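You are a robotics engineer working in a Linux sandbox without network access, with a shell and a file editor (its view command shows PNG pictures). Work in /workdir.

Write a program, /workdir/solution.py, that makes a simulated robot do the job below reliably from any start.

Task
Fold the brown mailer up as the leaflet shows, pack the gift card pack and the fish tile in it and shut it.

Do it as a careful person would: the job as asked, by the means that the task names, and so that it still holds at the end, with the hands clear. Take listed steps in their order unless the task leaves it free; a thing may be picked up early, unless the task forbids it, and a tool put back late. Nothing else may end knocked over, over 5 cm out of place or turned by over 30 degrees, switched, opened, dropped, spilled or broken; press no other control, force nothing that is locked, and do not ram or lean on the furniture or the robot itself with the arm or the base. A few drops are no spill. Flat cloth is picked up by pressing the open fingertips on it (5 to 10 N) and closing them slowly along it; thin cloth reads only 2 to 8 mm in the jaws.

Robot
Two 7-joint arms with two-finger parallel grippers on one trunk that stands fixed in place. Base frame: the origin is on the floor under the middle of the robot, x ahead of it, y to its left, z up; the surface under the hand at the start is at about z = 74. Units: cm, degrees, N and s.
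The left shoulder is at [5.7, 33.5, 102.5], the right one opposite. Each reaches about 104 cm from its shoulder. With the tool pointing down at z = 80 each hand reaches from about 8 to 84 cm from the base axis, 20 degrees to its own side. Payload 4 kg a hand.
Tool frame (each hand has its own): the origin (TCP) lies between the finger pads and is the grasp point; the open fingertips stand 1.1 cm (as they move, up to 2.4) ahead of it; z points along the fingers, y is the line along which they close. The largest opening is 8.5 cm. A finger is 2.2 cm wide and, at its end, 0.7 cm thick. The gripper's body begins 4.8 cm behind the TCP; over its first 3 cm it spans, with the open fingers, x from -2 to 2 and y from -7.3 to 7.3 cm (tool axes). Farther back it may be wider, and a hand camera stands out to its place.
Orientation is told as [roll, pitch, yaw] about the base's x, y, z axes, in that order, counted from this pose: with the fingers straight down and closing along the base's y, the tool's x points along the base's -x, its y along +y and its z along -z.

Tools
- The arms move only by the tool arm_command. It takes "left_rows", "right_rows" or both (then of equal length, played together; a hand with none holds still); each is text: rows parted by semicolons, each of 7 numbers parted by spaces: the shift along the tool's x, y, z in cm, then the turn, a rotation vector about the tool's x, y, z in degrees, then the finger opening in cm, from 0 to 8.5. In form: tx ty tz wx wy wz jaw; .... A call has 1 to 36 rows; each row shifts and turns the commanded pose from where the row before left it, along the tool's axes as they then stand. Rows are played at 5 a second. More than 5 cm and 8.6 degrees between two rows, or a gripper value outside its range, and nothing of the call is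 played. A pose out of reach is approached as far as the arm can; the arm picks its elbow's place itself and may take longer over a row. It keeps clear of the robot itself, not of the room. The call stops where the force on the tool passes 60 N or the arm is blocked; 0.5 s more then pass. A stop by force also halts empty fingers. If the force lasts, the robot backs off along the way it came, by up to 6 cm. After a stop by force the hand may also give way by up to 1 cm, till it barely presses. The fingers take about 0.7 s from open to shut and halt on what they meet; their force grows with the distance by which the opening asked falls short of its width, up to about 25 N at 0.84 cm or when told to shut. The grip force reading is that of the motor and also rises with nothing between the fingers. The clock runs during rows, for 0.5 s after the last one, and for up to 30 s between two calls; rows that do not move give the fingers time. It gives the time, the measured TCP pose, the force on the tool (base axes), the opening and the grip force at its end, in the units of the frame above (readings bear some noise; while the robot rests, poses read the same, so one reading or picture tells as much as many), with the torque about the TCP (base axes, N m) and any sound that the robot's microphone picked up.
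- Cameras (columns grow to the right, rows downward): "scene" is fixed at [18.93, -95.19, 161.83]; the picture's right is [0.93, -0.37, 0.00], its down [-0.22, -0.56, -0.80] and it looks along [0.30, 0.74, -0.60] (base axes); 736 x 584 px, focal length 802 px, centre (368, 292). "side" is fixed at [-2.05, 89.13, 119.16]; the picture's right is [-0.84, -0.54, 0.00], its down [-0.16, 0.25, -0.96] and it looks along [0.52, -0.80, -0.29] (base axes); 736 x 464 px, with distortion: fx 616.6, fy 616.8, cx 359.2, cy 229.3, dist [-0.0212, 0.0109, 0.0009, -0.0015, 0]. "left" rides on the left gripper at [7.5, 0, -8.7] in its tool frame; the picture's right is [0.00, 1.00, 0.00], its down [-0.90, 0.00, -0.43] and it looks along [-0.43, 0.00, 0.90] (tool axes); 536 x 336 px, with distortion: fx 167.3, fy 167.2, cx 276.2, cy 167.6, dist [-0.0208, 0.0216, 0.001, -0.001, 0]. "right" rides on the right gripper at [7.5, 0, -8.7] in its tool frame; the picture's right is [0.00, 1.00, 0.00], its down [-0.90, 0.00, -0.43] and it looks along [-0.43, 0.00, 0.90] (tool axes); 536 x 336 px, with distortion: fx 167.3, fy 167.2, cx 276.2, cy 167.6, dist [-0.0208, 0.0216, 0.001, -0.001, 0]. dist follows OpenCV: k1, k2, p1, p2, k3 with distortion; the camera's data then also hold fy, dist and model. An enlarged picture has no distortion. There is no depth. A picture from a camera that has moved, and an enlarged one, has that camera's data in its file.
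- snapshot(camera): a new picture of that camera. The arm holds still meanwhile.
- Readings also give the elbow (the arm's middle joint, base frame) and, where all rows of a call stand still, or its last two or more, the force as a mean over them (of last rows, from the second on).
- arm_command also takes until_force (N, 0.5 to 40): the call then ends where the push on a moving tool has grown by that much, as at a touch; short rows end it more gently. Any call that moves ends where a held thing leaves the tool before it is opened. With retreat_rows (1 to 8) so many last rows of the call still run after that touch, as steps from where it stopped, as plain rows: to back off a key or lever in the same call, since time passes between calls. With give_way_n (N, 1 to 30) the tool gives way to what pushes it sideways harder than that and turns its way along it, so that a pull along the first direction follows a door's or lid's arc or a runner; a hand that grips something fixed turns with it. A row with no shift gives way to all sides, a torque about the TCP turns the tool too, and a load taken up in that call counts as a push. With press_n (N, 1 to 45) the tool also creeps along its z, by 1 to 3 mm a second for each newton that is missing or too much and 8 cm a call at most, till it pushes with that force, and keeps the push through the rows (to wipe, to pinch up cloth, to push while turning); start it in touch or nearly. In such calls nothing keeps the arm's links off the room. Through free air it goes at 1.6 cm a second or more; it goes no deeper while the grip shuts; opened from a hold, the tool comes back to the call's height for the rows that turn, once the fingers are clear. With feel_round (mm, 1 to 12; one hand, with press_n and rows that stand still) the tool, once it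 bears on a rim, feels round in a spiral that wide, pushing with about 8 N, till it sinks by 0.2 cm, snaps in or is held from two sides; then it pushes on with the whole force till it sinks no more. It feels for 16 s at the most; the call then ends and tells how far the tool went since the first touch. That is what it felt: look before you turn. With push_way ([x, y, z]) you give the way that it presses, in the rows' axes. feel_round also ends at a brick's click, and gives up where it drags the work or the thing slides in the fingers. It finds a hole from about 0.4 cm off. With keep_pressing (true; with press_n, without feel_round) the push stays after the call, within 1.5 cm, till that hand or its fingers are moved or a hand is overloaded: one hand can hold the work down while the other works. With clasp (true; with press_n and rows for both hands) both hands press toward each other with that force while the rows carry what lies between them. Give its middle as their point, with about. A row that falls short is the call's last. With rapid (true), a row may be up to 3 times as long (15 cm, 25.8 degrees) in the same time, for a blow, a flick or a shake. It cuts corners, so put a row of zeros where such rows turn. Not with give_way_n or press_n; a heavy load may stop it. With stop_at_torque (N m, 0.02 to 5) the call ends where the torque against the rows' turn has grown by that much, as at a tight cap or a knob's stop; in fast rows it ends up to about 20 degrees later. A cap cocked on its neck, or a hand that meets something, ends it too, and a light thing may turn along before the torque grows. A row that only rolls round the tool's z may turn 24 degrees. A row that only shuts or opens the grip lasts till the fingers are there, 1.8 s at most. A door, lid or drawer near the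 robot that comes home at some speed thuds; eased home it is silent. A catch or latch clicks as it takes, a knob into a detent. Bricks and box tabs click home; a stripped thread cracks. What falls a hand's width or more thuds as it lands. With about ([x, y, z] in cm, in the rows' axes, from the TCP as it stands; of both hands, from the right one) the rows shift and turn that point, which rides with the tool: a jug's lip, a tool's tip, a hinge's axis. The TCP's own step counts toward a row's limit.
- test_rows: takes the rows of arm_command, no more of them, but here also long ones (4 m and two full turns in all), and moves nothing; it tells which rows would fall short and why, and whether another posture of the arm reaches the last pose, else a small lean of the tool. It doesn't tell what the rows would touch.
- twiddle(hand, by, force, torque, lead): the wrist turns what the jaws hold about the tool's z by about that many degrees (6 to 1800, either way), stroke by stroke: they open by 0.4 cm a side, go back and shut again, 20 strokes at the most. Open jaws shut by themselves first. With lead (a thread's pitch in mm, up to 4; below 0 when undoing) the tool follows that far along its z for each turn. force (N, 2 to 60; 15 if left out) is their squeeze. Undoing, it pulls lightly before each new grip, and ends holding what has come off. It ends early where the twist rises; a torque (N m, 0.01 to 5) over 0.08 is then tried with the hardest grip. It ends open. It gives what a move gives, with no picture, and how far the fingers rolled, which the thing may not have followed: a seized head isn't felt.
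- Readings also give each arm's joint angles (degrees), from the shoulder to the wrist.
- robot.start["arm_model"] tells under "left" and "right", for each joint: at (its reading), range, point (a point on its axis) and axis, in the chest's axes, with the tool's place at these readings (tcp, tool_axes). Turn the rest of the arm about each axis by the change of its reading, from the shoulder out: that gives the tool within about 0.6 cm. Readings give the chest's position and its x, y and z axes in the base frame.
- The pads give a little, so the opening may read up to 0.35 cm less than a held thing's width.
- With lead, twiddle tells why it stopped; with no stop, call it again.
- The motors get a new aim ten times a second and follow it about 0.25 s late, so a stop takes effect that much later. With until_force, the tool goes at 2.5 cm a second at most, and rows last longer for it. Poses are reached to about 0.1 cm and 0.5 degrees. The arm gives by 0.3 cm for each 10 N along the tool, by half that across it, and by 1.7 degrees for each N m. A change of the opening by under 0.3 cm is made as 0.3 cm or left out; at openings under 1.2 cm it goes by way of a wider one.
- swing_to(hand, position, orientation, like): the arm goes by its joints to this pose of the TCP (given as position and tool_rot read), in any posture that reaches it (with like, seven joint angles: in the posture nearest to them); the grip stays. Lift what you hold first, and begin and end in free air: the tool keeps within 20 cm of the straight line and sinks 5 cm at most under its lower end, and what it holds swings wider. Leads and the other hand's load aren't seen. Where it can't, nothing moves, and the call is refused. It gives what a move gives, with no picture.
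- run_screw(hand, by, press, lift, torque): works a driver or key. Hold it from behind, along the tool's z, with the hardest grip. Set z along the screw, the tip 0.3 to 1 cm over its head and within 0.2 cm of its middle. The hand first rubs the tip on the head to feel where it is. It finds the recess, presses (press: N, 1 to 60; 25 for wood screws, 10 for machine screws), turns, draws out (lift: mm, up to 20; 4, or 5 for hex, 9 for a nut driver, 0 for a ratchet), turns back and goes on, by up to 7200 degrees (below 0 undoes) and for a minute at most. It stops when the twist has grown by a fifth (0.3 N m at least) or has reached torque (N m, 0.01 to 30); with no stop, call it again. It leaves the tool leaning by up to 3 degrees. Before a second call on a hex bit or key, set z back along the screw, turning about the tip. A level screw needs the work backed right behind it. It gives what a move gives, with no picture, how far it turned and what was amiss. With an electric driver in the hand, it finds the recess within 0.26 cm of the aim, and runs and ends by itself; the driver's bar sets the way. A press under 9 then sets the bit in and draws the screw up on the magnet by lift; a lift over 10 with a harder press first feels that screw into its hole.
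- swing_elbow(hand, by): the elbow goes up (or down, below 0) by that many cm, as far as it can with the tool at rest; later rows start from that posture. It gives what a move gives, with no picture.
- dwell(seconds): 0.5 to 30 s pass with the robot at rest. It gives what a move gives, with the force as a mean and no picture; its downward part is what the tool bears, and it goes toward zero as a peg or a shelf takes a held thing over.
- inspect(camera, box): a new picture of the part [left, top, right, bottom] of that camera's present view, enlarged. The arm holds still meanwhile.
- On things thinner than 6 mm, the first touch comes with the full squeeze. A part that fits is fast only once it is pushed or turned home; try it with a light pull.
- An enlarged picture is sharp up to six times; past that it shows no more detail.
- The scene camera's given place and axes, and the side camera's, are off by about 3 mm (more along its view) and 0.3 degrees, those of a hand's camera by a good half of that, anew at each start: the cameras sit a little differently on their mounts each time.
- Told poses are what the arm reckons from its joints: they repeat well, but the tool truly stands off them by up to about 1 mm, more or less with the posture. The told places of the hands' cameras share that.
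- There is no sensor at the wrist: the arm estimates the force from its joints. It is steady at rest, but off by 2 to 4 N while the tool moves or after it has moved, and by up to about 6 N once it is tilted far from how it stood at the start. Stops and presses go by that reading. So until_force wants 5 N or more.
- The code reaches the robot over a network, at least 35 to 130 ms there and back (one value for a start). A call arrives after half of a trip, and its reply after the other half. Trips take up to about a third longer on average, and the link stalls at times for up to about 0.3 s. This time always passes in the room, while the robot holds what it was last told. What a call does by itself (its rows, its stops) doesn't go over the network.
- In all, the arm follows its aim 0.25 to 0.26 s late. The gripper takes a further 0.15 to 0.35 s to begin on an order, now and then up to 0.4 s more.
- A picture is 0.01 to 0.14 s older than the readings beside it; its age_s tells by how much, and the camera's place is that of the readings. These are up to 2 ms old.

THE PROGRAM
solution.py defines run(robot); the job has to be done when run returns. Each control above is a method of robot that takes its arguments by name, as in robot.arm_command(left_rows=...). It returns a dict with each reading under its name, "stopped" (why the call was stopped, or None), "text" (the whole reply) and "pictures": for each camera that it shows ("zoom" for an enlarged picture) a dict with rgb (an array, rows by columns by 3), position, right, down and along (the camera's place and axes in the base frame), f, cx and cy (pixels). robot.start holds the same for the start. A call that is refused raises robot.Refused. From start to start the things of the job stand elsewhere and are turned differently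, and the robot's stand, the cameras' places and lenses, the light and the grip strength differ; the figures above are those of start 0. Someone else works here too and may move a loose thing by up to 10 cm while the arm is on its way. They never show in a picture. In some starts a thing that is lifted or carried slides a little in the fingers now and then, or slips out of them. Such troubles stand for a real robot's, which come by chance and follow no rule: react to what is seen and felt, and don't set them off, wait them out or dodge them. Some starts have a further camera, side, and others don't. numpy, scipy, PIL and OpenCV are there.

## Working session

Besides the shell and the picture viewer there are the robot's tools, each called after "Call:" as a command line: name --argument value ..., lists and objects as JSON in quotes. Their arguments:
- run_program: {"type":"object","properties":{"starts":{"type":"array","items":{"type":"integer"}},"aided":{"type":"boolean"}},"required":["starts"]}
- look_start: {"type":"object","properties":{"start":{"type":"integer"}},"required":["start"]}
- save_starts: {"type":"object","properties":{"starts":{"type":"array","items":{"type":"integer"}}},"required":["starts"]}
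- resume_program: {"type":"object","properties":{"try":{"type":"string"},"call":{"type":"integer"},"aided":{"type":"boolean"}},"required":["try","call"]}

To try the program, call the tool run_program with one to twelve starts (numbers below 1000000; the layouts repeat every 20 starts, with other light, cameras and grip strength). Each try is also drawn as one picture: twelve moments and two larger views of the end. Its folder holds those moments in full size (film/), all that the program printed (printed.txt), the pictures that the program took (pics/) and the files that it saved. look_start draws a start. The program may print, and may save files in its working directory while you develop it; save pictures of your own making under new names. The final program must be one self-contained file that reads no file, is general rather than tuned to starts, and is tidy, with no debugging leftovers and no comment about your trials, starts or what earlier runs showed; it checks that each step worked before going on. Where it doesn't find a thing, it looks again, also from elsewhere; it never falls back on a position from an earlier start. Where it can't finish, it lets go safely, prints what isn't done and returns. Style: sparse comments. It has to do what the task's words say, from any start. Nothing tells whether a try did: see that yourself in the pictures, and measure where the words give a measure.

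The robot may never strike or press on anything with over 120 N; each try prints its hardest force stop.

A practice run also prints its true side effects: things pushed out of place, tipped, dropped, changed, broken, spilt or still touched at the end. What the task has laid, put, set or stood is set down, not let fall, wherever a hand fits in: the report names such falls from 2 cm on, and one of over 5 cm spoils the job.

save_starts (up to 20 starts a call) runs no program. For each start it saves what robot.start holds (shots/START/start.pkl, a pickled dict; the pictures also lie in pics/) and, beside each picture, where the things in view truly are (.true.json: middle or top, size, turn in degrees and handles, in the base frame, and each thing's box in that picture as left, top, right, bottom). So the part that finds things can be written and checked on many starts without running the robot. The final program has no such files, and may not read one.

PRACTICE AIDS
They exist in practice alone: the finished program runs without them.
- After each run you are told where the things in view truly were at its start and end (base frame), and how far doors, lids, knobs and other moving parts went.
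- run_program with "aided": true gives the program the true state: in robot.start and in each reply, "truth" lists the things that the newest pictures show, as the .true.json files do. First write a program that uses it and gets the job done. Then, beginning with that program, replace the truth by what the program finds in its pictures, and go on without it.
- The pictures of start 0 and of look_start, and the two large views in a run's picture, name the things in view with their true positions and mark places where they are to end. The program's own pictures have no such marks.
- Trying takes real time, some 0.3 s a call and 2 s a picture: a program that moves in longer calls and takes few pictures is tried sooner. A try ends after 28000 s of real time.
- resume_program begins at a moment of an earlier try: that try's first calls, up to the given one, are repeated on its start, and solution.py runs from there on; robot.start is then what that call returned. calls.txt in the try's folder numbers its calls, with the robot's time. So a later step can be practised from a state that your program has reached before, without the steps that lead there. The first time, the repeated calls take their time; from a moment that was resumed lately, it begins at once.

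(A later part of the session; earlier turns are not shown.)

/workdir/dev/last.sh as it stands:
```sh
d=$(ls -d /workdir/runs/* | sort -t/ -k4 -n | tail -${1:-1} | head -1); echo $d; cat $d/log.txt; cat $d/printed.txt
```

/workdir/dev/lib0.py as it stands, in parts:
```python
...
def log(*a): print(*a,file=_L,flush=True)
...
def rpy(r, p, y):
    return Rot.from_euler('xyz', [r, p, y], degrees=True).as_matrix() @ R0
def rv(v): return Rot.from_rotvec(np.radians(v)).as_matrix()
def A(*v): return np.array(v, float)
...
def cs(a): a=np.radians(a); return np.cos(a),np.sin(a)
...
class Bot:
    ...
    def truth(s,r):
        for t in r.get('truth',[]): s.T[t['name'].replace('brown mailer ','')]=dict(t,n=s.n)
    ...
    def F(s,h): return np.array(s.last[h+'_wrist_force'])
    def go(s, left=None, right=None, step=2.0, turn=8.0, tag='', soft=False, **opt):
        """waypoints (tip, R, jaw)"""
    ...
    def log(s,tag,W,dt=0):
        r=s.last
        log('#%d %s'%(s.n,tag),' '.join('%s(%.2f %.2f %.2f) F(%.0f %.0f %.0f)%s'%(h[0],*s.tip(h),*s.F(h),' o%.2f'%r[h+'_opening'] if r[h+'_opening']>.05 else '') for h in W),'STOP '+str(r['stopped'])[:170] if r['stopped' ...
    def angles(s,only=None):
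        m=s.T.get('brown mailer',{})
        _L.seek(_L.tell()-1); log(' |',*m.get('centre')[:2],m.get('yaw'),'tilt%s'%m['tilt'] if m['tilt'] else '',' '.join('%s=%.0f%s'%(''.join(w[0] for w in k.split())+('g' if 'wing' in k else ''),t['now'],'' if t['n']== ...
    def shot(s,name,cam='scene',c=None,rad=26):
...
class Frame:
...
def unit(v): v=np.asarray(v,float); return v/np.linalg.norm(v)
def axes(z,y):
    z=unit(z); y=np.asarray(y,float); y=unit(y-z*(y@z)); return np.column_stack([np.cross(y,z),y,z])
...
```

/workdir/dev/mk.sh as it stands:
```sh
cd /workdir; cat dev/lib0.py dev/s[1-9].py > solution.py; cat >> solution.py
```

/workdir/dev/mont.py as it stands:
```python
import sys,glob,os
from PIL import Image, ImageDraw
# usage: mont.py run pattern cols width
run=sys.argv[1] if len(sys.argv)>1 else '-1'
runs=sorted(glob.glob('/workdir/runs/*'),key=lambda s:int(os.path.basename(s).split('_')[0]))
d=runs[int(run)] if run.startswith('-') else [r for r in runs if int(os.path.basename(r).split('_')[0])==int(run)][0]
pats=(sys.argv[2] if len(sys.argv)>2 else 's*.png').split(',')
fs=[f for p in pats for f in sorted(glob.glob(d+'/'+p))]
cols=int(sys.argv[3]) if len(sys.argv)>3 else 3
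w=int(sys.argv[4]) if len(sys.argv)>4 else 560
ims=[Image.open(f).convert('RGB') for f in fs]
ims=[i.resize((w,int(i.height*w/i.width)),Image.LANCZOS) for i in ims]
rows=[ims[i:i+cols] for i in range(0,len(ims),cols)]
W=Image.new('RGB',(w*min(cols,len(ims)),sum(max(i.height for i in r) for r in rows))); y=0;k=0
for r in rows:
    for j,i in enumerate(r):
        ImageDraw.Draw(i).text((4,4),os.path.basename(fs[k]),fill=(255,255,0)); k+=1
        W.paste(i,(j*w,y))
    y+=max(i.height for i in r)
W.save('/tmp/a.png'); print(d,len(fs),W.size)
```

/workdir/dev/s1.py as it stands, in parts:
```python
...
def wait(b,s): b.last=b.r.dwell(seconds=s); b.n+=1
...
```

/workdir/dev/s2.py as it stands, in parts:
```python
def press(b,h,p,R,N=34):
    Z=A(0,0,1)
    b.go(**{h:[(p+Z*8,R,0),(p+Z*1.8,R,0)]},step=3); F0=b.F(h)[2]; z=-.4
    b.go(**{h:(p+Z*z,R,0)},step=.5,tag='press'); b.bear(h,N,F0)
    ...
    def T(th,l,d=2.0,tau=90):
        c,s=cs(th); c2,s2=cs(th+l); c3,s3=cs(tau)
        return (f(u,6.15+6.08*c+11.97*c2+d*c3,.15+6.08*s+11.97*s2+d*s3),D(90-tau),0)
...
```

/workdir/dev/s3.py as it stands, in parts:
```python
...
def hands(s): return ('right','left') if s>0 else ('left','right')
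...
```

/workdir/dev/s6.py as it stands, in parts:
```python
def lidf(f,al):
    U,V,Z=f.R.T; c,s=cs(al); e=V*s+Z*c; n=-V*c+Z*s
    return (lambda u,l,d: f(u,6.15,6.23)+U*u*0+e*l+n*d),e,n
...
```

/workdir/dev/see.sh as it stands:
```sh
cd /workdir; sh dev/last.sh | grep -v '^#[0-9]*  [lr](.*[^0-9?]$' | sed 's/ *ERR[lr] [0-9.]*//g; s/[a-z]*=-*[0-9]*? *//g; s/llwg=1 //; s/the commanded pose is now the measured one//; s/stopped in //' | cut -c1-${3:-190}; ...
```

View /tmp/a.png

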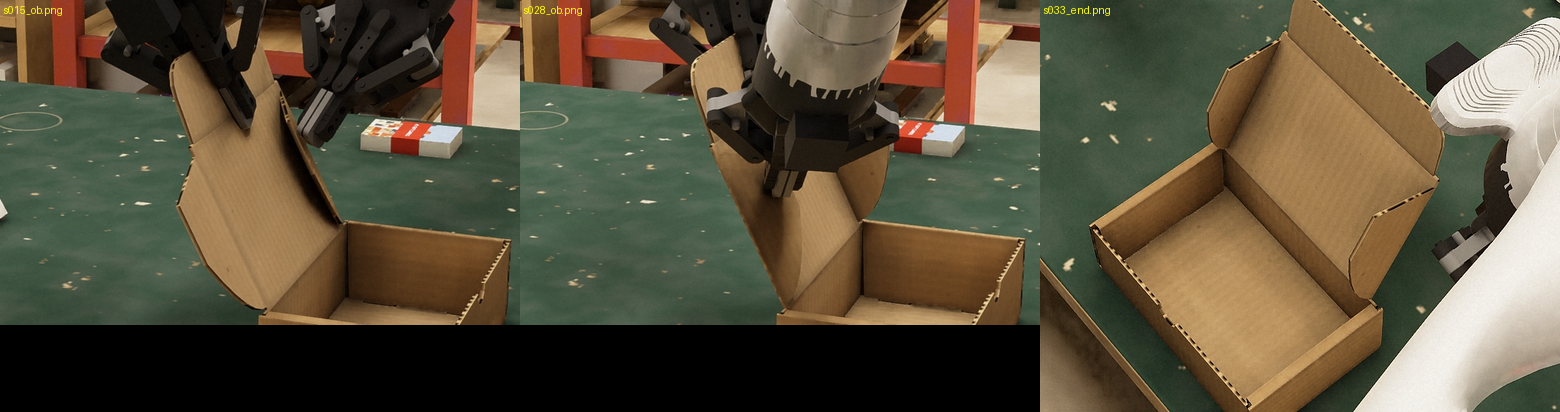

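```bash
cd /workdir; cat > dev/s7.py <<'EOF'
def tuck(b,f,al0,t0=21,top=115,h='right'):
    U,V,Z=f.R.T
    def hinge(al,tilt=0):
        c,s=cs(tilt); p=A(-.15+11.97*cs(al)[1],6.23+11.97*cs(al)[0]); return f(0,6.3+p[0]*c+p[1]*s,-p[0]*s+p[1]*c)
    def G(p,a,r,j):
        c,s=cs(a); d=Z*c-V*s; return (p+d*r,axes(-d,V*c+Z*s),j)
    P=hinge(al0); a0=t0-al0
    b.go(**{h:[G(P,a0+10,11,4),G(P,a0,2.5,4),G(P,a0,2.3,.7)]},step=2); b.go(**{h:(None,None,0)}); b.angles()
    tl=max(0,top-65-al0)
    b.go(**{h:[G(hinge(al0,tl*t),a0+(65-a0)*t,2.3,0) for t in np.linspace(0,1,11)]}); b.angles()
    b.shot('tk',c=f(0,5,8),rad=22,cam='side')
    wait(b,5); a1=.65*top-7-al0
    b.go(**{h:[G(hinge(al0,tl*(1-t)),65+(a1-65)*t,2.3,0) for t in np.linspace(0,1,5)]}); b.angles()
    b.go(**{h:[G(P,a1,2.3,3),G(P,a1,10,3),(f(14,-6,26),rpy(0,0,0),3)]}); b.angles()
def pack(b,name,h,f):
    U,V,Z=f.R.T; s=1 if h=='right' else -1
    t=b.T[name]; p=A(*t['centre'][:2],73.97); g=(t['yaw']+90+90)%180-90
    R=rpy(0,-15,g); R2=rv(V*-s*10)@rpy(0,-15,f.yaw+90); q=f(s*3.7,0,1.62)
    if R[0,2]<0: R=rpy(0,15,g); R2=rv(V*-s*10)@rpy(0,15,f.yaw+90)
    log(R2[:,2])
    b.go(**{h:[(p+Z*12,R,8),(p+Z*.75,R,8)]},step=3); b.go(**{h:(None,None,5.4)}); b.go(**{h:(None,None,4.6)},tag='grip')
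    b.go(**{h:[(p+Z*12,R,None),(f(s*12,-1,12),R2,None),(f(s*2,-.5,9),R2,None),(q+Z*1,R2,None)]},step=3,tag='put')
    b.go(**{h:(q,R2,None)},step=.4); b.angles()
    b.go(**{h:(None,None,6.2)}); b.go(**{h:[(f(s*2.5,-.5,5),R2,6.2),(f(s*2,-3,14),R2,6.2),(f(s*22,-4,18),rpy(0,0,0),0)]},step=2); b.angles()
def shut(b,f,al0,s=1):
    U,V,Z=f.R.T; w,h=hands(s); O=s*U
    RB=axes(-(Z*cs(25)[0]-V*cs(25)[1]-O*.25),-U)
    RA=axes(-(O*.7+V*.35+Z*.62),-U)
    def at(ph,l=7,u=4.5,off=1.2):
        L,e,n=lidf(f,-ph); return L(s*u,l,-off)
    b.go(**{h:(f(-s*6,-10,18),RB,0),w:[(f(s*22,8,18),RA,0),(at(-al0-15,7,16,2),RA,0),(at(-al0-15,7,4.5,2),RA,0)]},step=3)
    press(b,h,f(-s*3,-6.4,6.4),RB,25); b.angles()
    for a0,a1 in ((-al0-15,0),(0,30),(30,50),(50,60),(60,70),(70,78)):
        b.go(**{w:[(at(a,off=np.interp(a,[0,60],[1.2,.7])),RA,0) for a in np.linspace(a0,a1,6)]},tag='c%d'%a1); b.angles(); log(b.F(h))
        if a1 in (50,60,70): b.shot('c%d'%a1,c=f(0,-3,8),rad=13,cam='side')
    b.go(**{h:[(f(-s*3,-7.2,8),None,0),(f(-s*8,-12,16),None,0),(f(-s*22,-8,20),rpy(0,0,0),0)]}); b.angles()
    b.go(**{w:[(at(a,off=.7),RA,0) for a in np.linspace(78,92,6)]},tag='c90'); b.angles()
    wait(b,6)
    b.go(**{w:[(f(s*5,0,14),RA,0),(f(s*22,-4,20),rpy(0,0,0),0)]}); b.angles()
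    wait(b,10); b.shot('end',c=f(0,0,4),rad=16); b.angles()
EOF
sh dev/mk.sh <<'EOF'
def main(b):
    tuck(b,Frame(b),33)
    b.shot('a'); b.angles()
    pack(b,'gift card pack','right',Frame(b)); pack(b,'fish tile','left',Frame(b))
    f=Frame(b); b.shot('packed',c=f(0,2,6),rad=18)
    shut(b,f,33)
EOF
```

```text
(no output)
```

Call:
resume_program --try "051_start19" --call 227 --aided true

```text
start 19: the program ran to its end; ended at 653 s after 44 calls; force stops 0; side effects: none; picture: runs/052_start19/film.png
truly, at the start (base frame, cm): brown mailer middle [42.6, 3.7, 74.1], turned -90.0 degrees; gift card pack middle [72.9, -19.5, 74.8], turned 13.0 degrees; brown mailer inside top [43.0, 3.7, 74.3], turned -90.0 degrees; fish tile middle [68.4, 24.0, 74.8], turned 93.0 degrees; brown mailer right back ear middle [51.7, -8.6, 74.1], turned to 0.0 degrees (shut 90.0, open 0.0); brown mailer right inner wall middle [42.5, -16.0, 74.1], turned to 0.0 degrees (shut 90.0, open 0.0); brown mailer right wall top middle [42.6, -12.6, 74.1], turned to 0.0 degrees (shut 90.0, open 0.0); brown mailer left inner wall middle [42.7, 23.3, 74.1], turned to 0.0 degrees (shut 90.0, open 0.0); brown mailer left back ear middle [51.8, 15.8, 74.1], turned to 0.0 degrees (shut 90.0, open 0.0); brown mailer left wall top middle [42.7, 19.9, 74.1], turned to 0.0 degrees (shut 90.0, open 0.0); brown mailer right outer wall middle [42.6, -9.2, 74.1], turned to 0.0 degrees (shut 90.0, open 0.0); brown mailer left outer wall middle [42.7, 16.6, 74.1], turned to 0.0 degrees (shut 90.0, open 0.0); brown mailer right lid wing middle [61.0, -7.4, 74.1], turned to 0.0 degrees (shut 90.0, open 0.0); brown mailer left lid wing middle [61.1, 14.5, 74.1], turned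 to 0.0 degrees (shut 90.0, open 0.0); brown mailer left front ear middle [33.6, 15.9, 74.1], turned to -0.0 degrees (shut 90.0, open 0.0); brown mailer back wall middle [51.9, 3.6, 74.1], turned to -0.0 degrees (shut 90.0, open 0.0)
truly, at the end (base frame, cm): brown mailer middle [41.4, -0.8, 74.1], turned -102.0 degrees; gift card pack middle [40.8, -4.1, 75.1], turned 80.0 degrees; brown mailer inside top [41.8, -0.9, 74.3], turned -102.0 degrees; fish tile middle [42.3, 3.0, 75.1], turned 78.0 degrees; brown mailer right lid wing middle [39.3, -9.1, 81.8], turned to 94.3 degrees (shut 90.0, open 0.0); brown mailer right wall top middle [39.4, -10.1, 80.3], turned to 78.5 degrees (shut 90.0, open 0.0); brown mailer right outer wall middle [39.3, -10.4, 77.2], turned to 89.7 degrees (shut 90.0, open 0.0); brown mailer right inner wall middle [39.5, -9.7, 77.4], turned to 100.6 degrees (shut 90.0, open 0.0); brown mailer right front ear middle [36.0, -9.4, 77.1], turned to 89.6 degrees (shut 90.0, open 0.0); brown mailer tuck flap middle [35.6, 0.5, 88.7], turned to -6.1 degrees (shut 90.0, open 0.0); brown mailer left lid wing middle [43.0, 7.6, 81.8], turned to 94.2 degrees (shut 90.0, open 0.0); brown mailer left wall top middle [43.5, 8.5, 80.3], turned to 82.6 degrees (shut 90.0, open 0.0); brown mailer lid middle [42.4, -1.0, 83.6], turned to 54.8 degrees (shut 90.0, open 0.0); brown mailer left outer wall middle [43.5, 8.8, 77.2], turned to 89.6 degrees (shut 90.0, open 0.0); brown mailer left inner wall middle [43.4, 8.1, 77.3], turned to 96.7 degrees (shut 90.0, open 0.0); brown mailer front wall middle [35.4, 0.5, 77.2], turned to 89.4 degrees (shut 90.0, open 0.0)
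truly, parts that move: brown mailer right back ear turns from 90 (shut) to 0 (open) degrees: 0 at the start, 0 to 89.6 on the way, 89.6 at the end; brown mailer right inner wall turns from 90 (shut) to 0 (open) degrees: 0 at the start, 0 to 100.6 on the way, 100.6 at the end; brown mailer right wall top turns from 90 (shut) to 0 (open) degrees: 0 at the start, 0 to 79.5 on the way, 78.5 at the end; brown mailer left inner wall turns from 90 (shut) to 0 (open) degrees: 0 at the start, 0 to 96.7 on the way, 96.7 at the end; brown mailer left back ear turns from 90 (shut) to 0 (open) degrees: 0 at the start, 0 to 89.6 on the way, 89.6 at the end; brown mailer left wall top turns from 90 (shut) to 0 (open) degrees: 0 at the start, 0 to 83.4 on the way, 82.6 at the end; brown mailer right outer wall turns from 90 (shut) to 0 (open) degrees: 0 at the start, 0 to 89.7 on the way, 89.7 at the end; brown mailer left outer wall turns from 90 (shut) to 0 (open) degrees: 0 at the start, 0 to 89.6 on the way, 89.6 at the end
```

```bash
sh /workdir/dev/see.sh 3 520 250 | sed -E 's/ [lr](be|fe|iw|ow|wt)=[0-9]+//g; s/ [bf]w=(8[89]|90)//g'
```

```text
/workdir/runs/052_start19
#2  r(53.14 0.03 92.53) F(1 1 2) o0.28   | 40.0 0.0 -90.0 tilt1 llwg=94 l=-33 rlwg=94 tf=21
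#3  r(55.05 -0.09 88.72) F(0 1 5) o0.28   | 40.6 -0.1 -90.0 tilt15 llwg=94 l=-36 rlwg=94 tf=115
#7  r(51.42 0.04 92.21) F(-1 2 1) o0.28   | 40.1 -0.1 -90.0  llwg=94 l=-34 rlwg=94 tf=68
#8  r(34.02 -13.93 99.99) F(0 0 1) o3.01   | 40.1 0.0 -90.0  llwg=94 l=-34 rlwg=94 tf=67 | 40.1 0.0 -90.0  llwg=94 l=-34 rlwg=94 tf=67
[ 0.26 -0.17 -0.95]
#12 grip r(51.72 -49.86 74.64) F(-0 2 1) o5.53  
#13 put r(40.08 -3.50 76.68) F(-1 2 2) o5.49  
#14  r(40.05 -3.50 75.66) F(-0 2 2) o5.49   | 40.1 0.0 -90.0  l=-34 rlwg=94 
#16  r(36.06 -21.93 91.85) F(0 1 1)   | 40.1 0.0 -90.0  llwg=94 l=-34 rlwg=94 tf=67
[ 0.26  0.17 -0.95]
#19 grip l(51.92 48.01 74.79) F(2 0 -2) o5.39  
#20 put l(40.06 3.74 76.67) F(2 0 -1) o5.39  
#21  l(40.07 3.73 75.65) F(2 0 -1) o5.39   | 40.1 0.0 -90.0  llwg=94 l=-34 
#23  l(36.27 22.02 91.93) F(2 1 -0)   | 40.1 0.0 -90.0  llwg=94 l=-34 rlwg=94 tf=67
#28 press l(33.79 3.06 80.18) F(2 2 7)  
#29 bear l(33.85 3.06 80.14) F(-0 6 21)   | 40.1 0.0 -90.0  l=-34 rlwg=94 tf=67
#30 c0 r(47.46 -4.38 87.18) F(2 -0 0)   | 40.1 -0.1 -90.0 tilt2 bw=91 fw=91 llwg=94 l=-6 rlwg=94 tf=67
[-1.5  5.5 21.1]
#31 c30 r(43.56 -4.37 86.69) F(3 0 2)   | 40.1 -0.1 -90.0 tilt1 bw=91 fw=91 llwg=94 l=27 rlwg=94 tf=67
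[-0.8  5.3 20.9]
#32 c50 r(41.70 -4.35 85.51) F(7 1 5)   | 40.1 -0.1 -91.0 tilt1 bw=91 fw=91 llwg=94 l=43 rlwg=94 tf=66
[-1.9  4.5 20.7]
#34 c60 r(41.46 -4.46 85.13) F(12 -2 16) | 39.9 -0.2 -92.0  bw=91 llwg=94 l=46 rlwg=94 tf=60
[-8.5  6.  18.3]
#36 c70 r(41.14 -4.48 84.81) F(17 -4 31) | 39.9 -0.2 -92.0  llwg=94 l=49 rlwg=94 tf=53
[-18.    5.4  10.3]
#38 c78 r(40.21 -4.68 82.81) F(7 -3 8)   | 41.5 -0.8 -102.0  bw=91 llwg=94 l=73 rlwg=94 tf=-13
[-5.2  4.5  0.3]
#39  l(32.26 21.95 93.90) F(2 -0 -1)   | 41.4 -0.8 -102.0  bw=91 llwg=94 l=78 rlwg=94 tf=-6
#40 c90 r(39.40 -4.38 81.12) F(2 -0 13)   | 41.4 -0.8 -102.0  bw=91 llwg=94 l=88 rlwg=94 tf=-6
#42  r(36.07 -21.92 93.90) F(0 1 1)   | 41.4 -0.8 -102.0  llwg=94 l=55 rlwg=94 tf=-6 | 41.4 -0.8 -102.0  llwg=94 l=55 rlwg=94 tf=-6
271 653.0 s inspect
/workdir/runs/052_start19 7 (1560, 1149)
```

View /tmp/a.png

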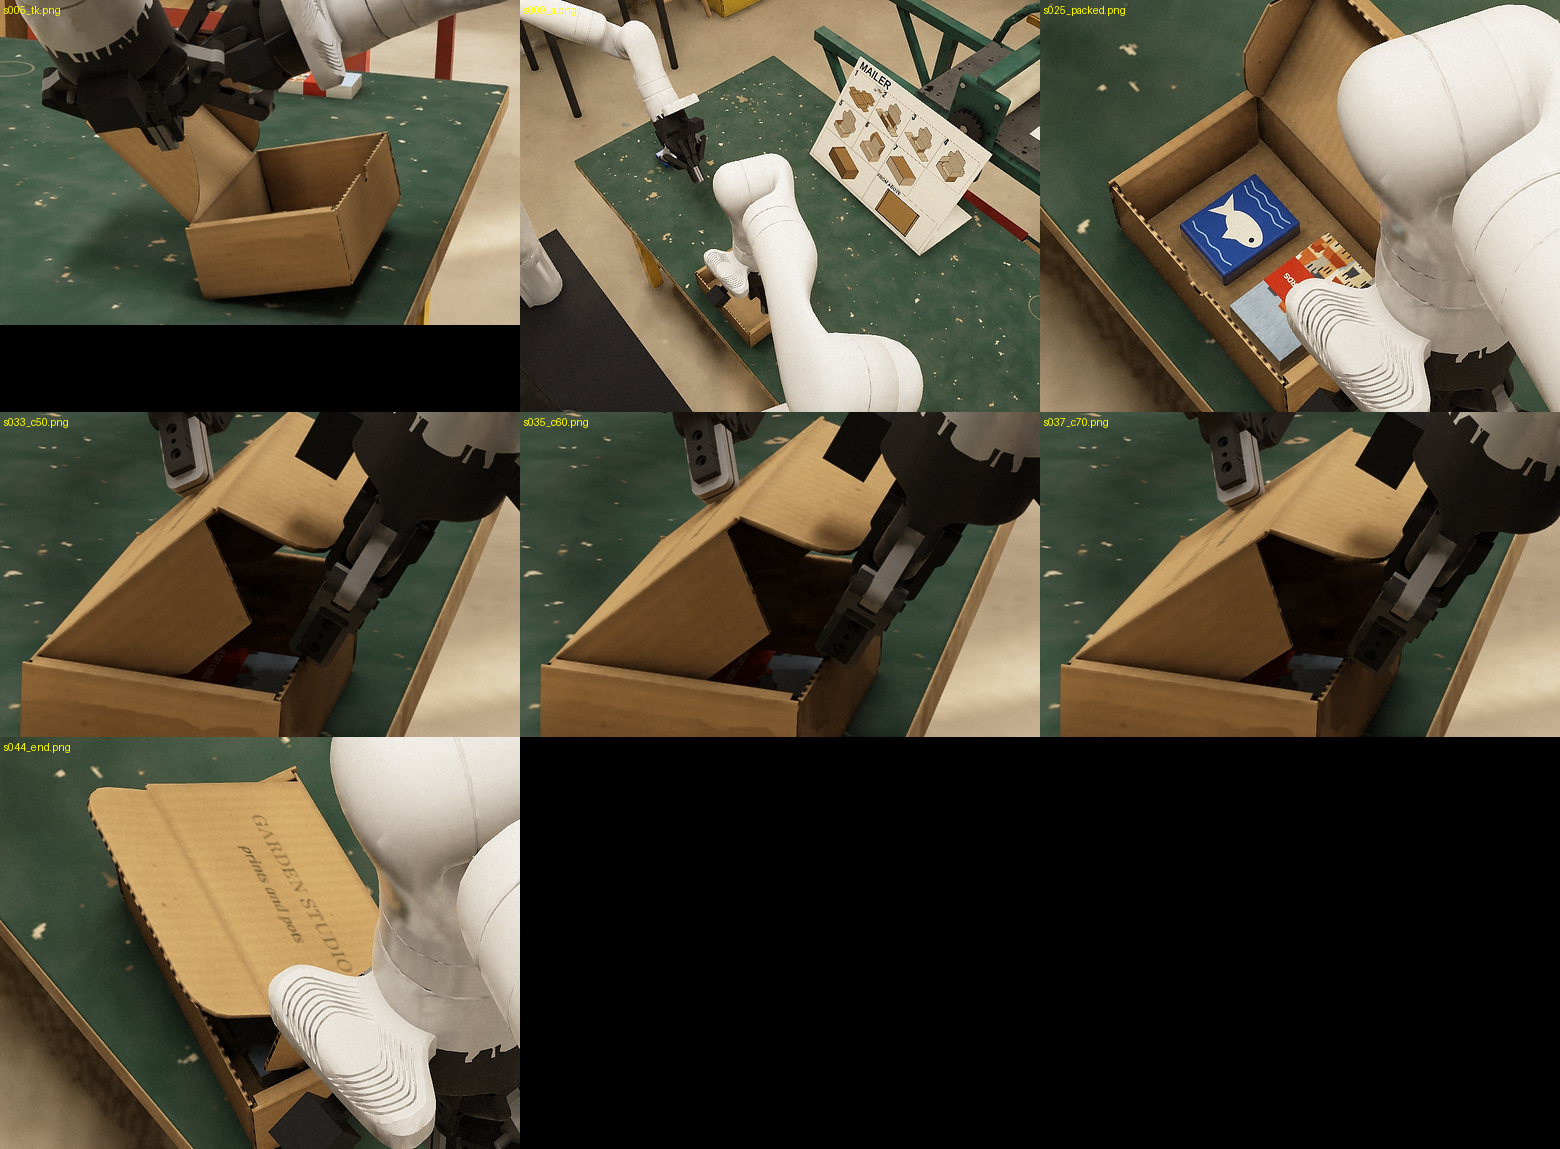

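```bash
cd /workdir; python3 - <<'EOF'
s=open('dev/s7.py').read()
s=s[:s.index("def shut")]+'''def touch(P,R,d):
    d=unit(d); return (P-d*(1.0*abs(R[:,0]@d)+.6*abs(R[:,1]@d)),R,0)
def shut(b,f,al0,s=1):
    U,V,Z=f.R.T; w,h=hands(s); O=s*U
    RB=axes(-(Z*cs(25)[0]-V*cs(25)[1]-O*.25),-U)
    RA=axes(-(O*.7+V*.35+Z*.62),-U); RA2=axes(-(O*.5+V*.25+Z*.8),-U)
    RC=axes(-(-O*.55-V*.5+Z*.62),-U)
    def at(ph,l=7,u=4.5,off=.15,R=RA):
        L,e,n=lidf(f,-ph); return touch(L(s*u,l,-off),R,n)
    def fl(ph,th,r):
        L,e,n=lidf(f,-ph); c,sn=cs(th); d=n*c-e*sn; return touch(L(0,11.97+r*c,r*sn)-d*.15,RC,d)
    b.go(**{h:(f(-s*6,-10,18),RB,0),w:[(f(s*22,8,18),RA,0),at(-al0-15,7,16,1),at(-al0-15,7,4.5,1)]},step=3)
    press(b,h,f(-s*3,-6.4,6.4),RB,22); b.angles()
    b.go(**{w:[at(a) for a in np.linspace(-al0-15,10,10)]+[at(20,8,3),at(30,9,1.5,R=RA2),at(40,9.5,0,R=RA2)]},tag='c40'); b.angles()
    b.go(**{h:[(f(-s*3,-7.5,7.2),None,0),(f(-s*4,-13,10),None,0),(f(-s*2,-13,15),RC,0)]}); b.angles()
    b.go(**{w:[at(a,l,0,R=RA2) for a,l in ((45,8.5),(50,7),(54,5.5),(58,4))]},tag='c58'); b.angles()
    b.go(**{h:[fl(58,a,4.3) for a in (45,60,70,80,90)]},tag='t90'); b.angles()
    b.go(**{h:[fl(58,a,4.3) for a in (95,100,105,110)]},tag='t110'); b.angles(); b.shot('t',c=f(0,-3,8),rad=13,cam='side')
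    b.go(**{w:[at(a,l,0,R=RA2) for a,l in ((61,4),(64,4),(67,4),(70,4.2),(73,4.5))],h:[fl(a,t,r) for a,t,r in ((61,110,3.9),(64,110,3.4),(67,107,2.9),(70,102,2.4),(73,95,2))]},tag='c73'); b.angles()
    b.shot('t',c=f(0,-3,8),rad=13,cam='side')
    b.go(**{h:[(f(-s*3,-12,12),None,0),(f(-s*22,-8,20),rpy(0,0,0),0)]}); b.angles()
    for a,l in ((78,7),(84,9),(90,10),(93,10),(96,10)):
        b.go(**{w:at(a,l,0,R=RA2)},tag='c%d'%a,step=.6); b.angles()
    wait(b,6)
    b.go(**{w:[(f(s*5,0,14),RA2,0),(f(s*22,-4,20),rpy(0,0,0),0)]}); b.angles()
    wait(b,10); b.shot('end',c=f(0,0,4),rad=16,cam='side'); b.angles()
'''
open('dev/s7.py','w').write(s)
s=open('dev/s1.py').read()
s=s.replace("b.n+=1\n","b.n+=1; b.truth(b.last); b.heard+=re.findall(r'heard: (.*)',b.last['text'])\n",1)
open('dev/s1.py','w').write(s)
EOF
sh dev/mk.sh <<'EOF'
def main(b):
    shut(b,Frame(b),34)
EOF
```

```text
(no output)
```

Call:
resume_program --try "052_start19" --call 252 --aided true

```text
start 19: the program ran to its end; ended at 621 s after 8 calls; force stops 0; side effects: mailer lid is still touched; picture: runs/053_start19/film.png
truly, at the start (base frame, cm): brown mailer middle [42.6, 3.7, 74.1], turned -90.0 degrees; gift card pack middle [72.9, -19.5, 74.8], turned 13.0 degrees; brown mailer inside top [43.0, 3.7, 74.3], turned -90.0 degrees; fish tile middle [68.4, 24.0, 74.8], turned 93.0 degrees; brown mailer right back ear middle [51.7, -8.6, 74.1], turned to 0.0 degrees (shut 90.0, open 0.0); brown mailer right inner wall middle [42.5, -16.0, 74.1], turned to 0.0 degrees (shut 90.0, open 0.0); brown mailer right wall top middle [42.6, -12.6, 74.1], turned to 0.0 degrees (shut 90.0, open 0.0); brown mailer left inner wall middle [42.7, 23.3, 74.1], turned to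 0.0 degrees (shut 90.0, open 0.0); brown mailer left back ear middle [51.8, 15.8, 74.1], turned to 0.0 degrees (shut 90.0, open 0.0); brown mailer left wall top middle [42.7, 19.9, 74.1], turned to 0.0 degrees (shut 90.0, open 0.0); brown mailer right outer wall middle [42.6, -9.2, 74.1], turned to 0.0 degrees (shut 90.0, open 0.0); brown mailer left outer wall middle [42.7, 16.6, 74.1], turned to 0.0 degrees (shut 90.0, open 0.0); brown mailer right lid wing middle [61.0, -7.4, 74.1], turned to 0.0 degrees (shut 90.0, open 0.0); brown mailer left lid wing middle [61.1, 14.5, 74.1], turned to 0.0 degrees (shut 90.0, open 0.0); brown mailer left front ear middle [33.6, 15.9, 74.1], turned to -0.0 degrees (shut 90.0, open 0.0); brown mailer back wall middle [51.9, 3.6, 74.1], turned to -0.0 degrees (shut 90.0, open 0.0)
truly, at the end (base frame, cm): brown mailer middle [39.7, -0.1, 74.1], turned -91.0 degrees; gift card pack middle [39.8, -3.7, 75.1], turned 89.0 degrees; brown mailer inside top [40.1, -0.1, 74.3], turned -91.0 degrees; fish tile middle [39.9, 3.7, 75.1], turned 89.0 degrees; brown mailer lid middle [42.1, -0.2, 85.0], turned to 35.7 degrees (shut 90.0, open 0.0); brown mailer tuck flap middle [35.9, 0.0, 89.2], turned to 66.7 degrees (shut 90.0, open 0.0); brown mailer right lid wing middle [40.1, -8.6, 83.8], turned to 94.4 degrees (shut 90.0, open 0.0); brown mailer left lid wing middle [40.5, 8.4, 83.8], turned to 94.3 degrees (shut 90.0, open 0.0); brown mailer front wall middle [33.6, 0.0, 77.2], turned to 90.6 degrees (shut 90.0, open 0.0); brown mailer right wall top middle [39.5, -9.6, 80.3], turned to 79.2 degrees (shut 90.0, open 0.0); brown mailer back wall middle [45.8, -0.2, 77.2], turned to 91.3 degrees (shut 90.0, open 0.0); brown mailer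 left wall top middle [39.9, 9.4, 80.3], turned to 83.1 degrees (shut 90.0, open 0.0); brown mailer right inner wall middle [39.5, -9.2, 77.4], turned to 100.0 degrees (shut 90.0, open 0.0); brown mailer right outer wall middle [39.5, -10.0, 77.2], turned to 89.7 degrees (shut 90.0, open 0.0); brown mailer right front ear middle [36.2, -9.5, 77.0], turned to 89.6 degrees (shut 90.0, open 0.0); brown mailer left inner wall middle [39.9, 9.0, 77.3], turned to 96.1 degrees (shut 90.0, open 0.0)
truly, parts that move: brown mailer right back ear turns from 90 (shut) to 0 (open) degrees: 0 at the start, 0 to 0 on the way, 0 at the end; brown mailer right inner wall turns from 90 (shut) to 0 (open) degrees: 0 at the start, 0 to 100 on the way, 100 at the end; brown mailer right wall top turns from 90 (shut) to 0 (open) degrees: 0 at the start, 0 to 79.2 on the way, 79.2 at the end; brown mailer left inner wall turns from 90 (shut) to 0 (open) degrees: 0 at the start, 0 to 96.1 on the way, 96.1 at the end; brown mailer left back ear turns from 90 (shut) to 0 (open) degrees: 0 at the start, 0 to 89.6 on the way, 89.6 at the end; brown mailer left wall top turns from 90 (shut) to 0 (open) degrees: 0 at the start, 0 to 83.2 on the way, 83.1 at the end; brown mailer right outer wall turns from 90 (shut) to 0 (open) degrees: 0 at the start, 0 to 89.7 on the way, 89.7 at the end; brown mailer left outer wall turns from 90 (shut) to 0 (open) degrees: 0 at the start, 0 to 89.6 on the way, 89.6 at the end
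```

```bash
sh /workdir/dev/see.sh 3 520 250 | sed -E 's/ [lr](be|fe|iw|ow|wt)=[0-9]+//g; s/ [bf]w=(8[89]|90)//g'
```

```text
/workdir/runs/053_start19
#3 press l(33.88 3.00 80.23) F(1 1 7)  
#4 bear l(33.91 2.99 80.20) F(-1 4 21)   | 40.1 0.0 -90.0  l=-34 rlwg=94 tf=67
#5 c40 r(40.86 -0.10 88.12) F(2 -1 2)   | 40.1 -0.1 -90.0  bw=91 fw=91 llwg=94 l=37 rlwg=94 tf=67
ABORT short [21.2, 32.6, -67.5, 144.8, 97.0, 51.5, 18.4] [-20.3, 65.8, -82.8, 98.3, 39.0, 55.9, 111.2]
260 621.2 s snapshot
/workdir/runs/053_start19 2 (1040, 412)
```

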